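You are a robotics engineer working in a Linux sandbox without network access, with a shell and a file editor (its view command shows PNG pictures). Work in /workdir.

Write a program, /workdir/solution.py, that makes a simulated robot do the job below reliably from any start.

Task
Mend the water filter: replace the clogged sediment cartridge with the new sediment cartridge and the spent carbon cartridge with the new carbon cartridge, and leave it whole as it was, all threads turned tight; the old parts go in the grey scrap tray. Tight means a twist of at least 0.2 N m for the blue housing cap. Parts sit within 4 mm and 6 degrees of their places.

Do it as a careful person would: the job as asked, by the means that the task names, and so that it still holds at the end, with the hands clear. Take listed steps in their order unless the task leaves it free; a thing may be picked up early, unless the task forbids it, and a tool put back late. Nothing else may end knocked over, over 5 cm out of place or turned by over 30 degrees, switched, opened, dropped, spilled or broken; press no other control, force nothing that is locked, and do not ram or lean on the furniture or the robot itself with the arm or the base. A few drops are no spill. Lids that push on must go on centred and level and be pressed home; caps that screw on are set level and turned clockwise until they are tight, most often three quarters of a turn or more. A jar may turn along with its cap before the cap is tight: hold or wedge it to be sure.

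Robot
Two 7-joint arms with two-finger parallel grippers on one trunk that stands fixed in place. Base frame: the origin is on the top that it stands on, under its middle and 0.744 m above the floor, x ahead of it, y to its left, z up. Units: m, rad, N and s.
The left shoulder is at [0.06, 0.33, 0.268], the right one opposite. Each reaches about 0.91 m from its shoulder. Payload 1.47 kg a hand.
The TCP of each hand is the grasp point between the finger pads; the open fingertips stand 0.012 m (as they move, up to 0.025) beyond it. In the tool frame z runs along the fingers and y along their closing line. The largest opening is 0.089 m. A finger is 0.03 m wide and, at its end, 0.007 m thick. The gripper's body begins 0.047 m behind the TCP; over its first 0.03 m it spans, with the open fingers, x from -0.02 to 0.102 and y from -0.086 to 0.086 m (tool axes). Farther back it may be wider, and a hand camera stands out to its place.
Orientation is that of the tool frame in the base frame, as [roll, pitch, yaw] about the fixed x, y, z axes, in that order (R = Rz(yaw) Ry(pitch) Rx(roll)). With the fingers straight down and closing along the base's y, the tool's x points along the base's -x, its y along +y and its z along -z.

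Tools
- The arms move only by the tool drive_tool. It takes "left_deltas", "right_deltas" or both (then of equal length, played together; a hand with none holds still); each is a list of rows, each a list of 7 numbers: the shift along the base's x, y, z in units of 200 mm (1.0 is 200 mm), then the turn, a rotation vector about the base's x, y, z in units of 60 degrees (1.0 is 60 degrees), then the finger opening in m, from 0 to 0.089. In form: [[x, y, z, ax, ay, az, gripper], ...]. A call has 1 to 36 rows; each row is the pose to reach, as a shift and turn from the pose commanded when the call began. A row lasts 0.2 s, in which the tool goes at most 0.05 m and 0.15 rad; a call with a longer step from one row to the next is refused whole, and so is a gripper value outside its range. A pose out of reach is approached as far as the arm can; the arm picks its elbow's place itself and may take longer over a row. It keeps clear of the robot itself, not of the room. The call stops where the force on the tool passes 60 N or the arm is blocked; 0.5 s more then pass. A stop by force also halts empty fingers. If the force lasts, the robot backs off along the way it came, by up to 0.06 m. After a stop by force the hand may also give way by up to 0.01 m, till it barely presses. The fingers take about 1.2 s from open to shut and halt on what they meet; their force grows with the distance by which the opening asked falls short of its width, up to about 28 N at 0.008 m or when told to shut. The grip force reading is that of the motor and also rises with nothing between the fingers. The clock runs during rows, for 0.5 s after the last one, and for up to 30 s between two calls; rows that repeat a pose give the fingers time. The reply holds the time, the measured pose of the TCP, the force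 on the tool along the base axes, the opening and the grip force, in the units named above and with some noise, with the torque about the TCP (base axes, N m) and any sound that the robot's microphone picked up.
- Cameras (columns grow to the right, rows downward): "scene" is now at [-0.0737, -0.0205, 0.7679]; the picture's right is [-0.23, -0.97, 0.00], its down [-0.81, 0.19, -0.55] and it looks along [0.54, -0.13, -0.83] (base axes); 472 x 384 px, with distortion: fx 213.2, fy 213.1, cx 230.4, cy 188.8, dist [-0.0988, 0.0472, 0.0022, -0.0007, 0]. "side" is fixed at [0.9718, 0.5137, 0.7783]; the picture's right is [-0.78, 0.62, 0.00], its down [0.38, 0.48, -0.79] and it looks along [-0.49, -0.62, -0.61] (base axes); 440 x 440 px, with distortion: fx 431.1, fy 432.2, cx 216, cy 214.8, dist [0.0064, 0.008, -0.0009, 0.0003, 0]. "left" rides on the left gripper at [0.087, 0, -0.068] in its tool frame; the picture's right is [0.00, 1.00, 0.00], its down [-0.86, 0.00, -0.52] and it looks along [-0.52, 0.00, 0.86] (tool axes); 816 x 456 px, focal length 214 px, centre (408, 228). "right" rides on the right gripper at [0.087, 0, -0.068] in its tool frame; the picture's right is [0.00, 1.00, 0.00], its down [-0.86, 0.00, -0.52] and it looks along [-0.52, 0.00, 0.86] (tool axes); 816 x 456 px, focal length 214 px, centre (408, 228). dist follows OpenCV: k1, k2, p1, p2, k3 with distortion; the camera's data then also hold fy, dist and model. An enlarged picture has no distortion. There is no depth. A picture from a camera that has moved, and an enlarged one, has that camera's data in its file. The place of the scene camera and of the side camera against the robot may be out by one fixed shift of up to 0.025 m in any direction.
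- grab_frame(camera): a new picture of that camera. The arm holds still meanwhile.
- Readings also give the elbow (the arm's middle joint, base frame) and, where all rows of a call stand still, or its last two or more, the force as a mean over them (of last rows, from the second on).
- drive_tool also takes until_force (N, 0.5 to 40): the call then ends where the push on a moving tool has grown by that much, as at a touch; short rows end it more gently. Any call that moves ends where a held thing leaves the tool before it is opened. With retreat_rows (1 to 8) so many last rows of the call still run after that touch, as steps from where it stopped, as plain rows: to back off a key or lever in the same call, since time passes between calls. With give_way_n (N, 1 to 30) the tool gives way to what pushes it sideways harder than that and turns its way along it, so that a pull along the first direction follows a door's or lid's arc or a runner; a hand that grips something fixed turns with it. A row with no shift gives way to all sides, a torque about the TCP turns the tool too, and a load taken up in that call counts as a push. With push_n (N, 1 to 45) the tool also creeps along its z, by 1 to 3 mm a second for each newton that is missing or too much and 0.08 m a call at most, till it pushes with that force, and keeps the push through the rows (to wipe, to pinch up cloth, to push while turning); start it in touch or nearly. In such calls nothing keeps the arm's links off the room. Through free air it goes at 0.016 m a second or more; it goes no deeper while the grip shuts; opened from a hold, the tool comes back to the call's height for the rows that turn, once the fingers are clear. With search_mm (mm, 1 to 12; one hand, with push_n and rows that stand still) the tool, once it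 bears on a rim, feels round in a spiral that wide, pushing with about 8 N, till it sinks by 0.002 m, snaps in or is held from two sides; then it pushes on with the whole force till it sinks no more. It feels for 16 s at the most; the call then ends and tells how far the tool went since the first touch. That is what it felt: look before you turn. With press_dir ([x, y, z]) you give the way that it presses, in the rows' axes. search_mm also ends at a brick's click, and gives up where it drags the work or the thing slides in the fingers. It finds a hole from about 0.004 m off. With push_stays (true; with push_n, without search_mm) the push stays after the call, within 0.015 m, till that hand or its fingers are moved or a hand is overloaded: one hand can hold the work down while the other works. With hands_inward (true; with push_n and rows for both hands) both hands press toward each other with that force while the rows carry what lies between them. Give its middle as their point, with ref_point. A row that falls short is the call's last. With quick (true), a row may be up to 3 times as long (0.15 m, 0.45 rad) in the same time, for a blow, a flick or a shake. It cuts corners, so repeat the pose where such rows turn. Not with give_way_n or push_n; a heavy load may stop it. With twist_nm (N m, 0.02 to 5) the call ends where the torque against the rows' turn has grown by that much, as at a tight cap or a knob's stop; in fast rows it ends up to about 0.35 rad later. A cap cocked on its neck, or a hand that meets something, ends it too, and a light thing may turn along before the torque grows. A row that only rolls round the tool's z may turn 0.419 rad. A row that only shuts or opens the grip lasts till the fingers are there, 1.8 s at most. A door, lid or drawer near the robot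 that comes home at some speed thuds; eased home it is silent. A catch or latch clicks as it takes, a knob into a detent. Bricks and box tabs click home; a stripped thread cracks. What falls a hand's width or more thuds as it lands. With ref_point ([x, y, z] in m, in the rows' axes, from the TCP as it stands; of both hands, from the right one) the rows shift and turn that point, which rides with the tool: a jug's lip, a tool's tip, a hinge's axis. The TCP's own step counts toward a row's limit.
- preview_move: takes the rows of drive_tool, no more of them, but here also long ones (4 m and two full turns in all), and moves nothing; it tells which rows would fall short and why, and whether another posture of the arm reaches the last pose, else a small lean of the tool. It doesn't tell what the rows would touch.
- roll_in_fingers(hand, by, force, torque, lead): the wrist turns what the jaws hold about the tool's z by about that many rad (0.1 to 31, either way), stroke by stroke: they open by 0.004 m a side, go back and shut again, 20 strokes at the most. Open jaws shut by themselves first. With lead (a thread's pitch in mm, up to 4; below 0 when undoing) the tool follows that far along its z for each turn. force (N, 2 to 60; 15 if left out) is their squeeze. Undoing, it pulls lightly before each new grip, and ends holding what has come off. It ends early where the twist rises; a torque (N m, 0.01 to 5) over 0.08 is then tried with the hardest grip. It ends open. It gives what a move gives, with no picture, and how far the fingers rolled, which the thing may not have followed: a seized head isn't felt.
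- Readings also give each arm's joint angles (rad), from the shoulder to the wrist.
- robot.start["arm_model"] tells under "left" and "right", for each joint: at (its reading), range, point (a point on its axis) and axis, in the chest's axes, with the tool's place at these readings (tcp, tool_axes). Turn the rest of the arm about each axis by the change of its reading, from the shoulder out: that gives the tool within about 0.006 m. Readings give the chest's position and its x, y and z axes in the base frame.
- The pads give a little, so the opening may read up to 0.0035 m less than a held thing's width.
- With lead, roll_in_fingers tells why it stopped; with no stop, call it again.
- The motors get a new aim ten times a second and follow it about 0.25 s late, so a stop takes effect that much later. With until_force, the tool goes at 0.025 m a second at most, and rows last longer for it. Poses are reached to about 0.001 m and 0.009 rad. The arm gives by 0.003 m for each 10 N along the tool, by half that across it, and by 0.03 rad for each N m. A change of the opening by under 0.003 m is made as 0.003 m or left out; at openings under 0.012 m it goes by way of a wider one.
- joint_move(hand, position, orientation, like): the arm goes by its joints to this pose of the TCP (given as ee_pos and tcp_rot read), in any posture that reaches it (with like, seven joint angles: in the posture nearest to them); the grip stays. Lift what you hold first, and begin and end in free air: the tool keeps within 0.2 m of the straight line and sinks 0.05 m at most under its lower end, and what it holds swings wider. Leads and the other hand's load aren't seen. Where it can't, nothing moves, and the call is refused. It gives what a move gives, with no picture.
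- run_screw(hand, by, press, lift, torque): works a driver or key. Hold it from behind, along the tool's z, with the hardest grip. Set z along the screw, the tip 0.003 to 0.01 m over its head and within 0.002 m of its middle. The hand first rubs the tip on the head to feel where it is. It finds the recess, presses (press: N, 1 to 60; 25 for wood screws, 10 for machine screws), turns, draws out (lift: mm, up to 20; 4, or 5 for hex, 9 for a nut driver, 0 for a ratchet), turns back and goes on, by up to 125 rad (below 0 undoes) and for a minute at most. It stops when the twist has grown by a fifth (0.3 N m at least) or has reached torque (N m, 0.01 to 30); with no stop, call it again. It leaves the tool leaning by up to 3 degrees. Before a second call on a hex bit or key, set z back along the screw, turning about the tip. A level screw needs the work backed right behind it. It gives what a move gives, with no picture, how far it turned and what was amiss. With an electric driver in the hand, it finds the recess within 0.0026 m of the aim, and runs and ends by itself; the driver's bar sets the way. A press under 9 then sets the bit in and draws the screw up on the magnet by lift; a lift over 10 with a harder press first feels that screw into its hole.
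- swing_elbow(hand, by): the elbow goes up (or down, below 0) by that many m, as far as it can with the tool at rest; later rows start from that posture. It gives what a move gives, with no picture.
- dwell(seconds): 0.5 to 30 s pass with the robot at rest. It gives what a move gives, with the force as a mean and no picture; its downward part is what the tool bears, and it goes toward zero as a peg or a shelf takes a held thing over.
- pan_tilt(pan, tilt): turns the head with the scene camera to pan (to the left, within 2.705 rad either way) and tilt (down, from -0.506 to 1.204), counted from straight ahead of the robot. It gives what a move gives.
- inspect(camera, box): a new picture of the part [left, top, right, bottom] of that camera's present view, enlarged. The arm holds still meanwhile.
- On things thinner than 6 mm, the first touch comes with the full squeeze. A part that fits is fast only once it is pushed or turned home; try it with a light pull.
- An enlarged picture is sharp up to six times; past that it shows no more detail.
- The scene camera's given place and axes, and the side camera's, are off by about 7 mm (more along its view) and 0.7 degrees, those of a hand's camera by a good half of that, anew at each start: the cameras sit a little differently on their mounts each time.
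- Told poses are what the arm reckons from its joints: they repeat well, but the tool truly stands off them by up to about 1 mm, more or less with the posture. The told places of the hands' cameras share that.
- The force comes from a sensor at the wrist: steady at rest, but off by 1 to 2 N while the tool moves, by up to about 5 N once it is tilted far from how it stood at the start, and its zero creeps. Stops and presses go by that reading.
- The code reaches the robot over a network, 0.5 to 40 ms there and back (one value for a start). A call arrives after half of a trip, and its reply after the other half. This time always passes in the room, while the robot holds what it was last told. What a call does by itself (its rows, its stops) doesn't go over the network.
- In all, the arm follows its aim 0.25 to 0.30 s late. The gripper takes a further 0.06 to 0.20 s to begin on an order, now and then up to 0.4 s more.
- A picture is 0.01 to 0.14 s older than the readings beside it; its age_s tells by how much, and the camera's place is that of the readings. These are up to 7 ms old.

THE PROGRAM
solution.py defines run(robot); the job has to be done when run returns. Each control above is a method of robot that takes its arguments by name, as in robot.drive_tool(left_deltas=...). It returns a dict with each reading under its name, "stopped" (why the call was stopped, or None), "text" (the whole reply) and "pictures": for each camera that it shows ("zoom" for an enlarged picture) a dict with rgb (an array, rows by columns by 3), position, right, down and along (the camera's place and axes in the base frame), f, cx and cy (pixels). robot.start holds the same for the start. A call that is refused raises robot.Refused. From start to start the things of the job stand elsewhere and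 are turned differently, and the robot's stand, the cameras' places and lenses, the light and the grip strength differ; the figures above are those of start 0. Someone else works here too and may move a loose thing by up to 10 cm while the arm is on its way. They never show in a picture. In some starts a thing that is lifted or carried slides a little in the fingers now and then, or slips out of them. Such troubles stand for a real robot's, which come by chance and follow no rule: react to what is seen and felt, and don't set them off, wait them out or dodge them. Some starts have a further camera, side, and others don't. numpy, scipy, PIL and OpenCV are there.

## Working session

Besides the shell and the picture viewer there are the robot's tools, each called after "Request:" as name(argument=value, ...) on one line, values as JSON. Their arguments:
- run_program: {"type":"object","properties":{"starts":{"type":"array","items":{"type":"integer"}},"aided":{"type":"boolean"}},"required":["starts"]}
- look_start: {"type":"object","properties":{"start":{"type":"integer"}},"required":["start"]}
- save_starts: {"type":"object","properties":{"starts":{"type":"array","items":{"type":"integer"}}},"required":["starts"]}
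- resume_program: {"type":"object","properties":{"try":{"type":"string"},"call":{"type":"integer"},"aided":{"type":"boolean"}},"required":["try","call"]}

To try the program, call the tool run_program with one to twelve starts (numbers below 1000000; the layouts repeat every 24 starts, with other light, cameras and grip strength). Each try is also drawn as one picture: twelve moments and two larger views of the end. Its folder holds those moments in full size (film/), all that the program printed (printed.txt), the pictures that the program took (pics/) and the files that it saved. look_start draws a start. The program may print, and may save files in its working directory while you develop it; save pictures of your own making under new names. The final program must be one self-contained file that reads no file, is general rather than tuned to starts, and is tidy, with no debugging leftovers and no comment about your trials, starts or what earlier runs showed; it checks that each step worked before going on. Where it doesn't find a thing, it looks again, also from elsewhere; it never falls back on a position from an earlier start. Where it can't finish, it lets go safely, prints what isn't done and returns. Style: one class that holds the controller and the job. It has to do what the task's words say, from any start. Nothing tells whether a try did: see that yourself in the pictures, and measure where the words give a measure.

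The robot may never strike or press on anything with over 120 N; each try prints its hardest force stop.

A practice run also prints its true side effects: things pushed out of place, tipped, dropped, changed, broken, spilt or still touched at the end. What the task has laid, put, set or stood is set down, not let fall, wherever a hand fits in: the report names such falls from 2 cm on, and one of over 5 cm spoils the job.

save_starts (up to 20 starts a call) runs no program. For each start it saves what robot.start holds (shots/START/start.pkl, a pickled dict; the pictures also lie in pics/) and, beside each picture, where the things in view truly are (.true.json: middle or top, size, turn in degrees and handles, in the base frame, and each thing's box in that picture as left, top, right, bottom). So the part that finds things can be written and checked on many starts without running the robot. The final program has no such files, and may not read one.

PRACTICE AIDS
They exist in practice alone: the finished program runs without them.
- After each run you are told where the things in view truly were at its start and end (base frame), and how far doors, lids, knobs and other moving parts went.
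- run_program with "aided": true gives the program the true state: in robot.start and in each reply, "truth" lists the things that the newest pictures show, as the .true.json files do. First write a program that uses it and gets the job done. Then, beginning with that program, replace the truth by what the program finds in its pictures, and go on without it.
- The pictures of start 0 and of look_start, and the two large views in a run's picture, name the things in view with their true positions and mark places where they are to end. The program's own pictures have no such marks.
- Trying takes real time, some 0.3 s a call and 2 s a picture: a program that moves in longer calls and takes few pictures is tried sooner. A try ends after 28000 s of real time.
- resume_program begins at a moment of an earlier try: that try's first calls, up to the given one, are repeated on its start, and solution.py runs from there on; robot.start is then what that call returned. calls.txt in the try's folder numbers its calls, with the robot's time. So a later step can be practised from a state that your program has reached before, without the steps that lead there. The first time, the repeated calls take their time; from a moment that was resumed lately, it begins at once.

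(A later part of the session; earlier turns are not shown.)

View /workdir/v/a.png

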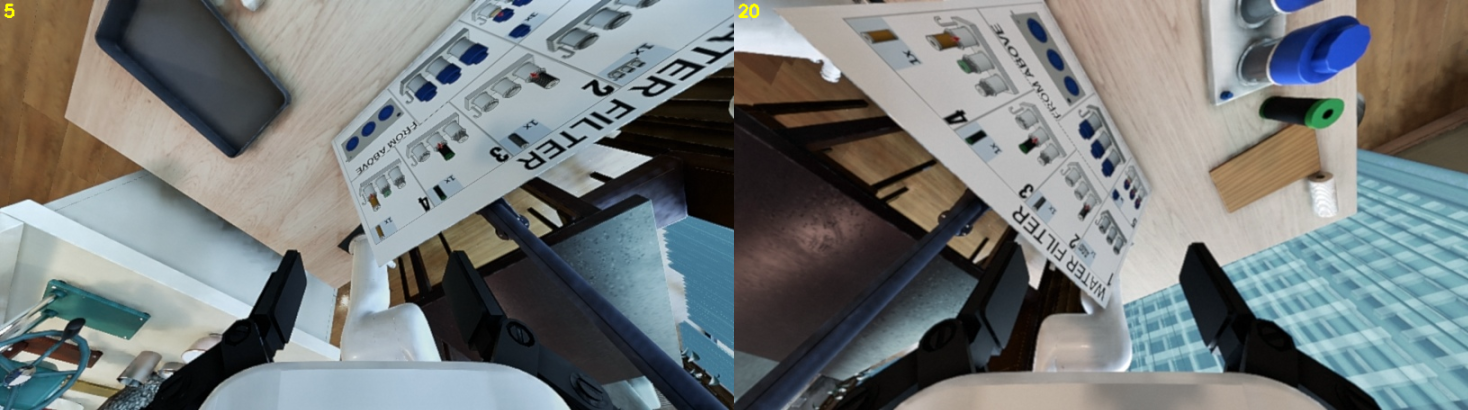

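```bash
cd /workdir && wc -l src/*.py && cat src/00_head.py src/10_motion.py
```

```text
  238 src/00_head.py
  147 src/10_motion.py
  159 src/20_model.py
  197 src/30_vision.py
  211 src/40_find.py
  132 src/50_look.py
  229 src/60_handle.py
  241 src/70_job.py
 1554 total
"""Replaces the sediment and carbon cartridges of a three stage water filter.

The hand cameras find the parts by matching the outlines of turned shapes in several views.
Grasps and paths are chosen against a model of what stands on the table, and each step is
checked by sight or touch before the next one begins.
"""
import itertools
import warnings
from types import SimpleNamespace

import cv2
import numpy as np
from scipy.optimize import least_squares
from scipy.spatial.transform import Rotation

UP, LEFTWARD = np.array([0.0, 0.0, 1.0]), np.array([0.0, 1.0, 0.0])

# The robot (m, rad). Each link of an arm is a vector in that link's own axes.
SHOULDER = {"left": np.array([0.06, 0.33, 0.268]), "right": np.array([0.06, -0.33, 0.268])}
OTHER = {"left": "right", "right": "left"}
JOINT_SIGNS = {"left": np.array([-1, 1, -1, 1, -1, 1, -1]), "right": np.ones(7)}
UPPER_ARM, FOREARM, HAND = np.array([[0.0525, 0, 0.293], [-0.0775, 0, 0.3425], [-0.076, 0, 0.247]])
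ARM_RADIUS = 0.048
WIDEST = 0.089
HAND_CAMERA = np.array([0.087, 0.0, -0.068])
FINGERS_DOWN = np.diag([1.0, -1.0, -1.0])

# For each joint, the range that is comfortable and the range that is allowed.
EASY_RANGE = np.array([[-1.6, -1.0, -1.0, 1.2, -2.0, -1.0, -2.0], [1.6, 1.2, 1.0, 2.6, 2.0, 2.1, 2.0]])
FULL_RANGE = np.array([[-2.6, -1.6, -2.0, 0.58, -2.9, -1.55, -2.9], [2.6, 1.7, 2.0, 3.05, 2.9, 2.6, 2.9]])

# Joint angles of either arm: waiting at the side, and looking over the table.
REST = np.array([0.24, -0.37, -0.6, 1.77, -0.2, 1.67, 0.2])
SURVEY = np.array([[0.33, -0.86, -0.35, 2.35, -0.38, 1.29, 0.35], [0.3, 0.05, -0.52, 1.65, 0.03, 1.15, -0.02],
                   [0.4, 0.0, 0.0, 1.77, 0.0, 0.92, 0.0], [0.85, -0.48, 0.0, 2.06, 0.0, 1.56, 0.0]])

# The parts' proportions (m); all are multiplied by the scale measured on the filter.
LENGTH, RADIUS, BORE = 0.120, 0.0221, 0.0074
CAP_HEIGHT, CAP_RADIUS = 0.068, 0.0323
KNOB_HEIGHT, KNOB_RADIUS = 0.021, 0.0202
SPACING = 0.0843
SEAT_HEIGHT, RIM_HEIGHT, CAP_MIDDLE = 0.031, 0.122, 0.145
HOUSING_RADIUS = 0.029
INLET = (-0.36, 0.04, 0.052)

# The other things on the table (m).
TRAY_HALF_SIZES, LEAFLET_HALF_SIZES = (0.102, 0.131, 0.018), (0.21, 0.15, 0.008)

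# The thread's rise per radian and in all (m); the twist that counts as tight, and that aimed at (N m).
THREAD_LEAD, THREAD_DEPTH = 0.004 / (2 * np.pi), 0.008
TIGHT, FIRM = 0.25, 0.45

# How deep a knob is gripped (m), and how far the wrist rolls to each side in a stroke (rad).
KNOB_BITE, STROKE = 0.016, 2.3

# How far a part may have slid down in the fingers and still be held (m).
SAG = 0.016

# How the cartridges look: the colour of the body, that of the ends, and the ends' chamfer.
LOOKS = {"new sediment cartridge": ("white", "white", 0.002),
         "new carbon cartridge": ("black", "green", 0.0),
         "clogged sediment cartridge": ("brown", "brown", 0.002),
         "spent carbon cartridge": ("grey", "olive", 0.0)}

# What a shape is recognised by: two kinds of edges, then colours. A shape's score is the product
# of its cues' scores; those listed with a floor and a power count for less than the others.
CUES = ["ring", "side", "blue", "green", "black", "white", "brown", "grey", "olive", "hollow", "inside"]
CUE_WEIGHTS = {"ring": (0.1, 0.8), "side": (0.1, 0.5), "hollow": (0.1, 0.5)}
RECOGNISED, CERTAIN = 0.22, 0.42

# The table map: its corner, cell size and cell counts along x and y.
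MAP_CORNER, MAP_CELL, MAP_SHAPE = np.array([-0.1, -0.8]), 0.004, (290, 400)


def unit(v):
    return v / np.maximum(np.linalg.norm(v, axis=-1, keepdims=True), 1e-9)


def turn(rotvec):
    return Rotation.from_rotvec(rotvec).as_matrix()


def rotvec(matrix):
    return Rotation.from_matrix(matrix).as_rotvec()


def heading(angle):
    return np.stack([np.cos(angle), np.sin(angle), 0 * angle], axis=-1)


def frame_about(axis):
    """Axes whose z is the given one and whose x is level."""
    x = unit(np.cross(UP, axis) + [1e-6, 0, 0])
    return np.column_stack([x, np.cross(axis, x), axis])


def link_frames(angles):
    """The axes of an arm's links, from the shoulder out, for an array of angles for each joint."""
    turns = [turn(angle[:, None] * (LEFTWARD if i % 2 else UP)) for i, angle in enumerate(angles)]
    return list(itertools.accumulate(turns, np.matmul))


def arm_at(hand, joints):
    """For rows of joint angles: the tool's positions, its axes, and the centres of balls that cover the arm."""
    frames, shoulder = link_frames((joints * JOINT_SIGNS[hand]).T), SHOULDER[hand]
    elbow = shoulder + frames[2] @ UPPER_ARM
    balls = [shoulder + frames[1] @ offset for offset in ([0, 0.07, 0], [0, 0.05, 0.08], [0, 0, 0.16], [0, 0, 0.24])]
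    balls += [elbow, elbow - 0.06 * frames[3][:, :, 1]]
    balls += [elbow + frames[3] @ (FOREARM * [1, 1, share]) for share in np.linspace(0.2, 1, 5)]
    return elbow + frames[3] @ FOREARM + frames[5] @ HAND, frames[6] * [-1, -1, 1], np.stack(balls, axis=1)


def joints_for(hand, positions, tools, swivel, bend):
    """Joint angles for tool poses, given the third joint's angle and the sign of the sixth.

    The arm is solved for an assumed place of the wrist, which is then corrected in turn.
    """
    flanges, positions = tools * [-1, -1, 1], positions - SHOULDER[hand]
    upper, fore = np.linalg.norm([UPPER_ARM, FOREARM], axis=1)
    wrist, q3 = positions - HAND[2] * tools[:, :, 2], np.full(len(positions), swivel)
    for _ in range(8):
        q4 = (np.arccos(np.clip((np.sum(wrist ** 2, axis=1) - upper ** 2 - fore ** 2) / (2 * upper * fore), -1, 1))
              + np.arccos(UPPER_ARM @ FOREARM / (upper * fore)))
        x, y, z = turn(swivel * UP) @ (UPPER_ARM + turn(q4[:, None] * LEFTWARD) @ FOREARM).T
        ahead = np.sqrt(np.maximum(wrist[:, 0] ** 2 + wrist[:, 1] ** 2 - y ** 2, 0))
        q1 = np.arctan2(wrist[:, 1], wrist[:, 0]) - np.arctan2(y, ahead)
        q2 = np.arctan2(ahead, wrist[:, 2]) - np.arctan2(x, z)
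        rest = link_frames([q1, q2, q3, q4])[3].transpose(0, 2, 1) @ flanges
        q7 = np.arctan2(bend * rest[:, 2, 1], -bend * rest[:, 2, 0])
        wrist = positions - flanges @ turn(-q7[:, None] * UP) @ HAND
    q5, q6 = np.arctan2(bend * rest[:, 1, 2], bend * rest[:, 0, 2]), bend * np.arccos(np.clip(rest[:, 2, 2], -1, 1))
    return np.column_stack([q1, q2, q3, q4, q5, q6, q7]) * JOINT_SIGNS[hand]


def solid(centre, frame, half_sizes, radius=0.0, wall=0.0):
    """A box whose upright edges are rounded out by radius; with a wall it is open at both ends."""
    return SimpleNamespace(centre=centre, frame=frame, half=np.array(half_sizes), radius=radius, wall=wall)


def distance_to(body, points):
    """The signed distance of points from a solid."""
    local = (points - body.centre).reshape(-1, 3) @ body.frame
    x, y, z = (np.abs(local) - body.half).T
    aside = np.hypot(np.maximum(x, 0), np.maximum(y, 0)) + np.minimum(np.maximum(x, y), 0) - body.radius
    if body.wall:
        aside = np.maximum(aside, -aside - body.wall)
    outside = np.hypot(np.maximum(aside, 0), np.maximum(z, 0))
    return (outside + np.minimum(np.maximum(aside, z), 0)).reshape(points.shape[:-1])


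def cell_distances(mask):
    """For each cell of the map, how far it is from the nearest one outside the mask."""
    return cv2.distanceTransform(mask.astype(np.uint8), cv2.DIST_L2, 5) * MAP_CELL


def lattice(*ranges):
    return np.stack(np.meshgrid(*ranges, indexing="ij"), axis=-1)


def fingertip(width):
    """How far the fingertips stand beyond the TCP; they swing out as the jaws close."""
    return np.sqrt(0.055 ** 2 - ((width - 0.018) / 2) ** 2) - 0.030


def hand_boxes(width):
    """The hand as boxes (x, y and z ranges in tool axes): first the jaws, then the body."""
    tip, gap = fingertip(width), width / 2
    jaw = [((-0.015, 0.015), (gap, gap + 0.008), (tip - 0.02, tip)),
           ((-0.015, 0.015), (gap, gap + 0.014), (tip - 0.045, tip - 0.02)),
           ((-0.015, 0.015), (gap, gap + 0.028), (tip - 0.056, tip - 0.045)),
           ((-0.016, 0.016), (0.0, gap + 0.041), (-0.08, tip - 0.056))]
    return jaw + [(x, (-y[1], -y[0]), z) for x, y, z in jaw] + [
        ((-0.022, 0.04), (-0.05, 0.05), (-0.077, -0.047)),
        ((-0.04, 0.04), (-0.055, 0.055), (-0.14, -0.077)),
        ((0.04, 0.112), (-0.024, 0.024), (-0.12, -0.05)),
        ((-0.042, 0.042), (-0.042, 0.042), (-0.28, -0.14))]


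def hand_points(width):
    """Points on the surface of the fingers, and points on that of the rest of the hand."""
    shells = []
    for box in hand_boxes(width):
        grid = lattice(*[np.linspace(low, high, 2 + int((high - low) / 0.0199)) for low, high in box])
        shell = np.ones(grid.shape[:3], bool)
        shell[1:-1, 1:-1, 1:-1] = False
        shells.append(grid[shell])
    return np.concatenate(shells[0:3] + shells[4:7]), np.concatenate(shells[3:4] + shells[7:])[::2]


def shape_points(kind):
    """Sample points of a part's outline and colours, one column each.

    The rows are: height on the axis, radius, place on the arc (-1 to 1), whether it is the
    far arc, the end that must face the camera (or 0), and the index of its cue in CUES.
    """
    rows = []

    def arc(height, radius, count, far=0, face=0, cue="ring"):
        for place in np.linspace(-1, 1, 2 * count + 1)[1::2]:
            rows.append((height, radius, place, far, face, CUES.index(cue)))

    def sides(heights, radius):
        rows.extend((h, radius, place, 0, 0, CUES.index("side")) for h in heights for place in (-1, 1))

    if kind == "cap":
        top = CAP_HEIGHT / 2
        shoulder = top - KNOB_HEIGHT
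        for height, radius, face in ((-top, CAP_RADIUS, -1), (shoulder - 0.001, CAP_RADIUS, 1),
                                     (top - 0.001, KNOB_RADIUS, 1)):
            arc(height, radius, 9)
            arc(height, radius, 9, 1, face)
        sides(np.linspace(-top + 0.005, shoulder - 0.005, 5), CAP_RADIUS)
        sides([top - 0.005, top - 0.011], KNOB_RADIUS)
        for height in (-0.026, -0.008, 0.01):
            arc(height, CAP_RADIUS, 3, cue="blue")
        arc(top, 0.012, 3, 1, 1, "blue")
        arc(0.0, 0.001, 1, cue="blue")
        for far in (0, 1):
            arc(-top, HOUSING_RADIUS, 4, far, -1)
            arc(-top, 0.01, 2, far, -1, "inside")
        return np.array(rows, np.float32).T

    body, ends, chamfer = LOOKS[kind]
    for end in (-1, 1):
        height = end * LENGTH / 2
        arc(height, RADIUS - chamfer, 4)
        arc(height, RADIUS - chamfer, 4, 1, end)
        for far in (0, 1):
            arc(height, BORE, 3, far, end)
            arc(height, 0.014, 2, far, end, ends)
            arc(height, 0.002, 1, far, end, "hollow")
        arc(height - end * 0.006, RADIUS, 2, cue=ends)
    sides(np.linspace(-0.05, 0.05, 6), RADIUS - 0.0005)
    for height in (-0.035, 0.0, 0.035):
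        arc(height, RADIUS, 2, cue=body)
    return np.array(rows, np.float32).T


class FilterRepair:
    """The controller of both arms, and the job. A RuntimeError means that a step went wrong."""

    def __init__(self, robot):
        self.robot = robot
        self.reading = robot.start
        self.random = np.random.default_rng(0)
        self.opening = {hand: WIDEST for hand in SHOULDER}
        self.mount = {hand: np.zeros(6) for hand in SHOULDER}
        self.shapes = {kind: shape_points(kind) for kind in ["cap", *LOOKS]}
        self.hand = "left"
        self.aim = {hand: self.measured(hand) for hand in SHOULDER}
        self.held = None
        self.scale, self.table = 1.03, 0.0
        self.filter = self.tray = None
        self.scenery = [solid(np.array([0.6, 0.0, 0.0]), np.eye(3), (0.38, 0.6, 0.26))]
        self.plain = np.ones(MAP_SHAPE)
        self.setbacks = 0

        def part(name, kind, slot):
            return SimpleNamespace(name=name, kind=kind, slot=slot, centre=None, axis=UP)

        self.caps = [part(f"{stage} housing's cap", "cap", slot)
                     for slot, stage in enumerate(("sediment", "carbon", "resin"))]
        self.new = [part(kind, kind, None) for kind in list(LOOKS)[:2]]
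        self.old = [part(kind, kind, slot) for slot, kind in enumerate(list(LOOKS)[2:])]
        self.parts = self.caps + self.new + self.old

    # ------------------------------------------------------------------ moving the working hand

    def measured(self, hand=None):
        hand = hand or self.hand
        return (np.array(self.reading[hand + "_ee_pos"]),
                Rotation.from_euler("xyz", self.reading[hand + "_tcp_rot"]).as_matrix())

    def sensed(self, name):
        return np.array(self.reading[f"{self.hand}_{name}"])

    def still_holds(self):
        return self.sensed("width") > self.held.width - 0.012

    def note(self, reading):
        """Takes in the reply to a move, and tells whether the move was stopped."""
        self.reading = reading
        if reading["stopped"]:
            self.aim[self.hand] = self.measured()
        if self.held and not self.still_holds():
            raise RuntimeError(f"the {self.held.part.name} slipped out of the fingers")
        return bool(reading["stopped"])

    def rows_to(self, poses):
        position, tool = self.aim[self.hand]
        return np.array([[*(p - position) / 0.2, *rotvec(r @ tool.T) * 3 / np.pi, self.opening[self.hand]]
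                         for p, r in poses])

    def send(self, rows, **options):
        """One call of drive_tool. Keeps track of the commanded pose, from which the rows count."""
        reading = self.robot.drive_tool(**{self.hand + "_deltas": rows.tolist()}, **options)
        position, tool = self.aim[self.hand]
        self.aim[self.hand] = position + 0.2 * rows[-1, :3], turn(rows[-1, 3:6] * np.pi / 3) @ tool
        return self.note(reading)

    def move(self, position, tool=None, step=0.03, **options):
        """Goes straight to a pose, by step metres a row. Tells whether it was stopped or fell short."""
        start, axes = self.aim[self.hand]
        swing = np.zeros(3) if tool is None else rotvec(tool @ axes.T)
        count = 1 + int(max(np.linalg.norm(position - start) / step, np.linalg.norm(swing) / 0.12))
        shares = np.linspace(0, 1, min(count, 36) + 1)[1:]
        rows = self.rows_to([(start + share * (position - start), turn(share * swing) @ axes) for share in shares])
        if self.send(rows, **options) or np.linalg.norm(self.measured()[0] - position) > 0.005:
            self.aim[self.hand] = self.measured()
            return True
        return False

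    def shift(self, offset, **options):
        return self.move(self.aim[self.hand][0] + offset, **options)

    def grip(self, opening):
        self.opening[self.hand] = min(opening, WIDEST)
        self.send(self.rows_to([self.aim[self.hand]] * 3))

    def spin(self, angle, step, lead=0.0, **options):
        """Rolls the upright tool anticlockwise, by step radians a row, rising by lead metres a radian."""
        angles = np.linspace(0, angle, 2 + int(abs(angle) / step))[1:37]
        rows = [[0, 0, a * lead / 0.2, 0, 0, a * 3 / np.pi, self.opening[self.hand]] for a in angles]
        return self.send(np.array(rows), **options)

    def in_reach(self, pose):
        """Asks the robot whether the hand can go straight to a pose."""
        return "every row is in reach" in self.robot.preview_move(**{self.hand + "_deltas": self.rows_to([pose]).tolist()})

    def route(self, goal):
        """The joint angles at the corners of a short way to the goal's that keeps clear of things, or None."""
        start, ways = self.sensed("joint angles"), []
        for rises in sorted(itertools.product((0.0, 0.15, 0.3, 0.5, 0.8), repeat=2), key=sum):
            corners = np.array([start, start, goal, goal])
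            corners[1:3, 1] = np.maximum(corners[1:3, 1] - rises, FULL_RANGE[0, 1])
            lengths = np.abs(np.diff(corners, axis=0)) @ [0.5, 0.5, 0.4, 0.4, 0.2, 0.25, 0.1]
            path = [np.linspace(a, b, int(length / 0.025) + 2)[1:] for a, b, length in zip(corners, corners[1:], lengths)]
            positions, tools, balls = arm_at(self.hand, np.vstack([start, *path]))
            gaps = np.min([*self.gaps(positions, tools, self.sensed("width"), self.held), self.arm_room(balls[:, 2:])], axis=0)
            cost = np.sum(1 + (np.maximum(0.045 - gaps, 0) / 0.008) ** 2)
            ways.append((gaps.min() < min(0.006, gaps[0] - 0.002), cost, corners))
            if gaps.min() > min(0.045, gaps[0] - 0.001, gaps[-1] - 0.001) > 0.025:
                break
        blocked, _, corners = min(ways, key=lambda way: way[:2])
        return None if blocked else corners

    def swing_to(self, joints, pose=None):
        """Goes by the joints to a posture, ending at the tool pose if one is given. Tells whether there was a way."""
        corners = self.route(joints)
        if corners is None:
            return False
        hops = np.vstack([np.linspace(a, b, int(np.abs(b - a)[:6].max() / 0.9) + 2)[1:]
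                          for a, b in zip(corners, corners[1:]) if np.any(a != b)] or [joints])
        poses = list(zip(*arm_at(self.hand, hops)[:2]))
        for like, (position, tool) in zip(hops, poses[:-1] + [pose or poses[-1]]):
            with warnings.catch_warnings():
                warnings.simplefilter("ignore", UserWarning)
                orientation = Rotation.from_matrix(tool).as_euler("xyz")
            try:
                reading = self.robot.joint_move(hand=self.hand, position=position.tolist(),
                                                orientation=orientation.tolist(), like=like.tolist())
            except self.robot.Refused:
                return False
            self.aim[self.hand] = position, tool
            if self.note(reading):
                raise RuntimeError(f"the arm was stopped: {reading['stopped']}")
        return True

    def travel(self, pose, *later):
        """Goes to a tool pose, in a posture from which the later poses can be reached on straight lines."""
        joints, costs = self.postures(self.hand, [(position[None], tool[None]) for position, tool in (pose, *later)])
        costs = costs[:, 0] + 0.15 * np.abs(joints[:, 0] - self.sensed("joint angles")).sum(axis=1)
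        if not any(self.swing_to(joints[i, 0], pose) for i in np.argsort(costs) if np.isfinite(costs[i])):
            raise RuntimeError("there is no free way for the arm")

    def assume(self, joints):
        if not self.swing_to(joints):
            raise RuntimeError("there is no free way for the arm")

    def use(self, hand):
        """Makes this the working hand; the other one waits at its side."""
        if hand != self.hand:
            self.assume(REST)
            self.hand = hand
```

```bash
cd /workdir && cat src/20_model.py src/50_look.py
```

```text
    # ------------------------------------------------------------------ what stands on the table

    def on_filter(self, slot, height, aside=0.0):
        """A point over the given housing (0 sediment, 1 carbon, 2 resin), in the parts' proportions."""
        x, y, yaw = self.filter
        return [x, y, self.table] + turn(yaw * UP) @ [(slot - 1) * SPACING, aside, height] * self.scale

    def seat(self, part, slot):
        """Where the middle of a cap or a cartridge is when it is in its place."""
        return self.on_filter(slot, CAP_MIDDLE if part.kind == "cap" else SEAT_HEIGHT + LENGTH / 2)

    def set_filter(self, pose, rises=(0.0, 0.0, 0.0)):
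        """Puts the filter at (x, y, yaw) with the parts in it; rises tell how high the caps stand."""
        self.filter = np.array(pose)
        for part in self.parts:
            if part.slot is not None:
                part.centre = self.seat(part, part.slot) + (part.kind == "cap") * rises[part.slot] * UP
                part.axis = UP

    def vacant_slots(self, part):
        """The housings that the part could have fallen onto or into."""
        rivals = [other for other in (self.caps if part.kind == "cap" else self.parts) if other is not part]
        return [slot for slot in range(3) if all(other.slot != slot for other in rivals)]

    def in_tray(self, part):
        local = np.abs((part.centre - self.tray.centre) @ self.tray.frame)
        foot = part.centre[2] - self.underside(part, part.axis) - self.table
        return part.slot is None and np.all(local[:2] < self.tray.half[:2] - 0.015) and foot < 0.015

    def size(self, part):
        """Half the part's length, and its radius."""
        return np.array([CAP_HEIGHT / 2, CAP_RADIUS] if part.kind == "cap" else [LENGTH / 2, RADIUS]) * self.scale

    def profile(self, part):
        """Heights on the part's axis, and its radii there."""
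        half, radius = self.size(part)
        if part.kind != "cap":
            return np.linspace(-half, half, 5), np.full(5, radius)
        return (np.array([-half, -half / 3, half - KNOB_HEIGHT * self.scale, half]),
                np.array([radius] * 3 + [KNOB_RADIUS * self.scale]))

    def underside(self, part, axis):
        """How far the part's lowest point is below its middle."""
        heights, radii = self.profile(part)
        return np.max(radii * np.hypot(axis[..., :1], axis[..., 1:2]) - heights * axis[..., 2:], axis=-1)

    def solids(self, without=None):
        """Everything known on the table but the given part."""
        s, level = self.scale, np.eye(3)
        mast = self.robot.start["pictures"]["scene"]["position"] * np.array([0.3, 0.3, 0.0])
        bodies = [solid(mast, level, (0, 0, 0.8), 0.06), *self.scenery]
        for shoulder in SHOULDER.values():
            foot = shoulder * [1, 1, 0]
            bodies += [solid(foot, level, (0.08, 0.08, 0.004)), solid(foot, level, (0, 0, 0.02), 0.063),
                       solid(foot, level, (0, 0, 0.3), 0.052)]
        if self.tray is None:
            return bodies
        frame = turn(self.filter[2] * UP)
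        bodies += [self.tray, solid(self.on_filter(1.06, 0.015, 0.012), frame, (0.136 * s, 0.058 * s, 0.016 * s)),
                   solid(self.on_filter(2.4, 0.06, 0.07), frame, (0, 0.025 * s, 0.06 * s), 0.012),
                   solid(self.on_filter(*INLET), frame, (0, 0, 0.015 * s), 0.009)]
        for slot in range(3):
            bodies.append(solid(self.on_filter(slot, RIM_HEIGHT / 2), frame, (0, 0, RIM_HEIGHT * s / 2),
                                HOUSING_RADIUS * s, 0.003))
        for part in self.parts:
            if part is not without and part.centre is not None:
                (half, radius), frame = self.size(part), frame_about(part.axis)
                knob = KNOB_HEIGHT * s / 2 if part.kind == "cap" else 0.0
                bodies.append(solid(part.centre - knob * part.axis, frame, (0, 0, half - knob), radius))
                if knob:
                    bodies.append(solid(part.centre, frame, (0, 0, half), KNOB_RADIUS * s))
        return bodies

    def clearance(self, points, without=None):
        """The points' distances from the things on the table, up to 0.1 m."""
        flat = points.reshape(-1, 3)
        low, high = flat.min(axis=0), flat.max(axis=0)
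        cells = np.clip(((flat[:, :2] - MAP_CORNER) / MAP_CELL + 0.5).astype(int), 0, np.array(MAP_SHAPE) - 1)
        nearest = np.minimum(np.maximum(self.leaflet[tuple(cells.T)], flat[:, 2] - self.table - LEAFLET_HEIGHT), 0.1)
        for body in self.solids(without):
            extent = np.abs(body.frame) @ (body.half + [body.radius, body.radius, 0]) + 0.1
            if np.all(low < body.centre + extent) and np.all(high > body.centre - extent):
                near = np.flatnonzero(flat[:, 2] < body.centre[2] + extent[2])
                for i in (1, 0):
                    near = near[np.abs(flat[near, i] - body.centre[i]) < extent[i]]
                nearest[near] = np.minimum(nearest[near], distance_to(body, flat[near]))
        return nearest.reshape(points.shape[:-1])

    def part_points(self, part, centre, axis):
        rings = [height * UP + radius * heading(np.arange(10) * np.pi / 5) for height, radius in zip(*self.profile(part))]
        return centre + np.concatenate(rings) @ frame_about(axis).T

    @staticmethod
    def wrists(hand, positions, tools):
        """About where the forearm ends at each tool pose."""
        along = tools[:, :, 2]
        back = positions - WRIST_BACK * along
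        outward = unit((back - SHOULDER[hand]) * [1, 1, 0])
        return back - WRIST_ASIDE * unit(outward - np.sum(outward * along, axis=1, keepdims=True) * along)

    def gaps(self, hand, positions, tools, width, hold=None, without=None):
        """At each tool pose, the room left for the fingers, for the hand and forearm, and for the load."""
        wrist = self.wrists(hand, positions, tools)
        span = wrist - SHOULDER[hand]
        stretch = np.clip(np.linalg.norm(span, axis=1, keepdims=True), 0.1, UPPER_ARM + FOREARM)
        back = (stretch ** 2 + FOREARM ** 2 - UPPER_ARM ** 2) / (2 * stretch)
        span = unit(span)
        to_elbow = np.sqrt(np.abs(FOREARM ** 2 - back ** 2)) * unit(UP - span[:, 2:] * span) - back * span
        forearm = wrist[:, None] + np.linspace(0, 0.6, 4)[:, None] * to_elbow[:, None]

        def room(points):
            points = positions[:, None] + points @ tools.transpose(0, 2, 1)
            return np.minimum(self.clearance(points, without), points[..., 2] - self.table).min(axis=1)

        without = hold.part if hold else without
        fingers, body = map(room, hand_points(width))
        rooms = [fingers, np.minimum(body, self.clearance(forearm, without).min(axis=1) - 0.05)]
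        return rooms + [room(self.part_points(hold.part, hold.centre, hold.axis))] if hold else rooms

    def strain(self, hand, positions, tools):
        """How awkward each tool pose is for the arm: 0 if easy, infinite if out of reach."""
        span = self.wrists(hand, positions, tools) - SHOULDER[hand]
        stretch = np.linalg.norm(span, axis=1)
        polar = np.array([to_polar(hand, pose) for pose in zip(positions, tools)])
        lean, roll = np.hypot(polar[:, 3], polar[:, 4]), np.abs(polar[:, 5])
        cost = ((np.maximum(np.abs(stretch - 0.405) - 0.185, 0) / 0.04) ** 2 + (np.maximum(roll - 2.0, 0) / 0.6) ** 2
                + 0.02 * roll ** 2 + 0.5 * lean ** 2 + (0.3 + 2 * np.maximum(-polar[:, 4], 0)) * polar[:, 3] ** 2)
        return np.where((stretch < UPPER_ARM + FOREARM - 0.003) & (roll < 2.9) & (lean < 1.3), cost, np.inf)

    def crowding(self, hand, positions, tools, width, without):
        """How near the hand comes to things at each tool pose: 0 if clear, infinite if it touches."""
        fingers, body = self.gaps(hand, positions, tools, width, without=without)
        cost = 2 * np.maximum(1 - fingers / 0.008, 0) ** 2 + 4 * np.maximum(1 - body / 0.035, 0) ** 2
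        return np.where((fingers > 0.0005) & (body > 0.004), cost, np.inf)

    def free_spots(self, part, hands, toward, count=8):
        """Roomy places on the bare table that the hands reach, the nearer to a point the better."""
        corners = [self.tray.centre + self.tray.frame @ (self.tray.half * [x, y, 0]) for x in (-1, 1) for y in (-1, 1)]
        known = corners + [self.on_filter(-0.5, 0), self.on_filter(2.5, 0), *SHOULDER.values()]
        known += [other.centre for other in self.parts if other.centre is not None]
        within = np.zeros(MAP_SHAPE, np.uint8)
        cells = ((np.array(known)[:, :2] - MAP_CORNER) / MAP_CELL)[:, ::-1].astype(np.int32)
        cv2.fillConvexPoly(within, cv2.convexHull(cells), 1)
        inset = cell_distances(within)
        points, plain, inset = (a[::3, ::3][inset[::3, ::3] > 0.01] for a in (self.map_points(0), self.plain, inset))
        room = self.clearance(points + 0.025 * UP, part)
        cost = (np.linalg.norm((points - toward)[:, :2], axis=1) + 5 * np.maximum(0.09 - room, 0)
                + 10 * np.maximum(0.045 - plain, 0) + 3 * np.maximum(0.07 - inset, 0))
        for hand in hands:
            away = np.linalg.norm((points - SHOULDER[hand])[:, :2], axis=1)
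            cost += 6 * np.maximum(np.abs(away - 0.46) - 0.15, 0)
        cost[room < self.size(part)[1] + 0.015] = np.inf
        spots = []
        while len(spots) < count and np.isfinite(cost.min()):
            best = np.argmin(cost)
            spots.append((points[best], 3 * cost[best]))
            cost[np.linalg.norm(points - points[best], axis=1) < 0.06] = np.inf
        return spots

    # ------------------------------------------------------------------ going to look

    def scan(self, swing=0.0):
        """Pictures of the whole table from both hands; swing turns the cameras to other viewpoints."""
        views = []
        for hand, poses in ((self.hand, SURVEY[::-1]), (OTHER[self.hand], SURVEY)):
            self.use(hand)
            self.opening[hand] = WIDEST
            for polar in poses:
                self.sweep((*polar[:5], swing))
                views.append(self.snapshot())
        return views

    def survey(self):
        """Finds the filter, the tray, the leaflet and the new cartridges."""
        views = [self.view_of(hand, self.robot.start["pictures"][hand]) for hand in SHOULDER]
        self.hand = max(SHOULDER, key=lambda hand: self.measured(hand)[0][1] * SHOULDER[hand][1])
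        self.use(OTHER[self.hand])
        for swing in (0.0, 1.2, -1.2):
            views = views[-2:] + self.scan(swing)
            if self.calibrate(views):
                self.orient_filter(views)
                self.tray = self.find_tray(views)
            if self.tray:
                break
        else:
            raise RuntimeError("the filter and the tray were not found")
        self.leaflet, self.plain = self.find_leaflet(views), self.find_plain(views)
        for part in self.new[::-1]:
            _, part.centre, part.axis = self.search(views, part)[0]

    def look(self, target, offsets):
        """Pictures of a point from above, with the camera about so far to its sides."""
        away = {hand: np.linalg.norm((target - shoulder)[:2]) for hand, shoulder in SHOULDER.items()}
        if not self.held:
            self.use(self.hand if away[self.hand] < max(0.66, min(away.values()) + 0.06) else OTHER[self.hand])
            self.opening[self.hand] = WIDEST
        views = []
        for offset in sorted(offsets, key=lambda offset: -offset @ (self.measured()[0] - target)):
            for pose in self.viewpoints(target, (target + offset) * [1, 1, 0] + (0.27 + 0.5 * target[2]) * UP):
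                if self.way_through([pose], [self.held]):
                    self.travel(pose)
                    views.append(self.without_load(self.snapshot()))
                    break
        if len(views) < 2:
            raise RuntimeError("the hand's camera cannot get a view")
        return views

    def viewpoints(self, target, eye):
        """Tool poses that are clear, have the camera near the eye point and show the target, best first."""
        x, y, _ = eye - SHOULDER[self.hand]
        choices = lattice([0, -0.4, 0.4], [0, 0.04, 0.08, 0.13, 0.2, -0.06, -0.12], [0, 0.05, 0.12], [0, -0.4],
                          np.linspace(-2.2, 2.2, 9)).reshape(-1, 5)
        polar = np.zeros((len(choices), 6))
        polar[:, 0], polar[:, 4:] = np.arctan2(y, x) + choices[:, 0], choices[:, 3:]
        polar[:, 1], polar[:, 2] = np.hypot(x, y) - choices[:, 1], eye[2] + choices[:, 2]
        eyes, tools = from_polar(self.hand, polar)
        positions = eyes - tools @ HAND_CAMERA
        sight = np.einsum("ni,nij->nj", unit(target - eyes), tools)
        cost = (np.linalg.norm(eyes - eye, axis=1) / 0.06 + sight[:, 1] ** 2 + 30 * np.maximum(0.1 - positions[:, 0], 0)
                + 20 * np.maximum(np.abs(sight[:, 0] + (0.1 if self.held else 0.3)) - 0.2, 0)
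                + 50 * np.maximum(0.2 - np.linalg.norm((positions - SHOULDER[self.hand])[:, :2], axis=1), 0))
        positions, tools, eyes, cost = (a[np.argsort(cost)[:300]] for a in (positions, tools, eyes, cost))
        ray = target + np.linspace(0.25, 0.9, 8)[:, None, None] * (eyes - target)
        gaps = np.min(self.gaps(self.hand, positions, tools, WIDEST, self.held), axis=0)
        cost += (self.strain(self.hand, positions, tools) + 2 * (self.clearance(ray).min(axis=0) < 0.005)
                 + (np.maximum(0.045 - gaps, 0) / 0.01) ** 2)
        return [(positions[i], tools[i]) for i in np.argsort(cost)[[0, 1, 3, 6, 10, 16, 24, 36, 50]]]

    def without_load(self, view):
        if not self.held:
            return view
        position, tool = self.measured()
        return self.hiding(view, position + self.part_points(self.held.part, self.held.centre, self.held.axis) @ tool.T)

    def look_at_filter(self, slot):
        """Measures the filter's place anew from two sides. Returns the pictures."""
        for _ in range(3):
            across = 0.07 * heading(self.filter[2] + np.pi / 2)
            target = self.on_filter(0.5 + slot / 2, CAP_MIDDLE)
            views = self.look(target, [across, -across])
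            if self.refit_filter(views) and np.linalg.norm(self.on_filter(0.5 + slot / 2, CAP_MIDDLE) - target) < 0.03:
                return views
        raise RuntimeError("the filter was not found again")

    def look_at_tray(self):
        along = 0.07 * self.tray.frame[:, 1]
        tray = self.find_tray(self.look(self.tray.centre + 0.08 * UP, [along, -along]), self.tray.centre)
        tray = tray or self.find_tray(self.scan())
        if tray is None:
            raise RuntimeError("the tray was not found again")
        self.tray = tray

    def look_at_part(self, part):
        """Measures a loose part's pose, following it if it was moved. Returns the pictures, or None."""
        for _ in range(3):
            if abs(part.axis[2]) > 0.9:
                side = 0.08 * unit(np.cross(UP, part.centre - SHOULDER[self.hand]))
                offsets = [side, -side]
            else:
                along = 0.17 * unit(part.axis * [1, 1, 0])
                side = 0.5 * np.cross(UP, along)
                offsets = [along, -along, max(side, -side, key=lambda side: self.clearance(part.centre + side, part))]
            views = self.look(part.centre, offsets)
            score, centre, axis = self.search(views, part, part.centre)[0]
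            if score > RECOGNISED:
                same = np.linalg.norm(centre - part.centre) < 0.04 and abs(axis @ part.axis) > 0.8
                part.centre, part.axis = centre, axis
                if same:
                    self.polish(views, part)
                    return views
        return None

    def locate(self, part):
        """Finds a loose part where it last was, or else anywhere on the table. Returns close pictures."""
        part.slot = None
        views = self.look_at_part(part)
        for swing in (0.0, 1.2):
            if views:
                break
            guesses = self.search(self.scan(swing), part)
            while guesses and not views and guesses[0][0] > 0.6 * RECOGNISED:
                _, part.centre, part.axis = first = guesses[0]
                guesses = [guess for guess in guesses[:6] if np.linalg.norm(guess[1] - first[1]) > 0.1]
                views = self.look_at_part(part)
        if not views:
            raise RuntimeError(f"the {part.name} is nowhere to be seen")
        for slot in self.vacant_slots(part):
            if np.linalg.norm((part.centre - self.seat(part, slot)) / [0.007, 0.007, 0.018]) < 1 and part.axis[2] > 0.98:
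                part.slot = slot
        return views
```

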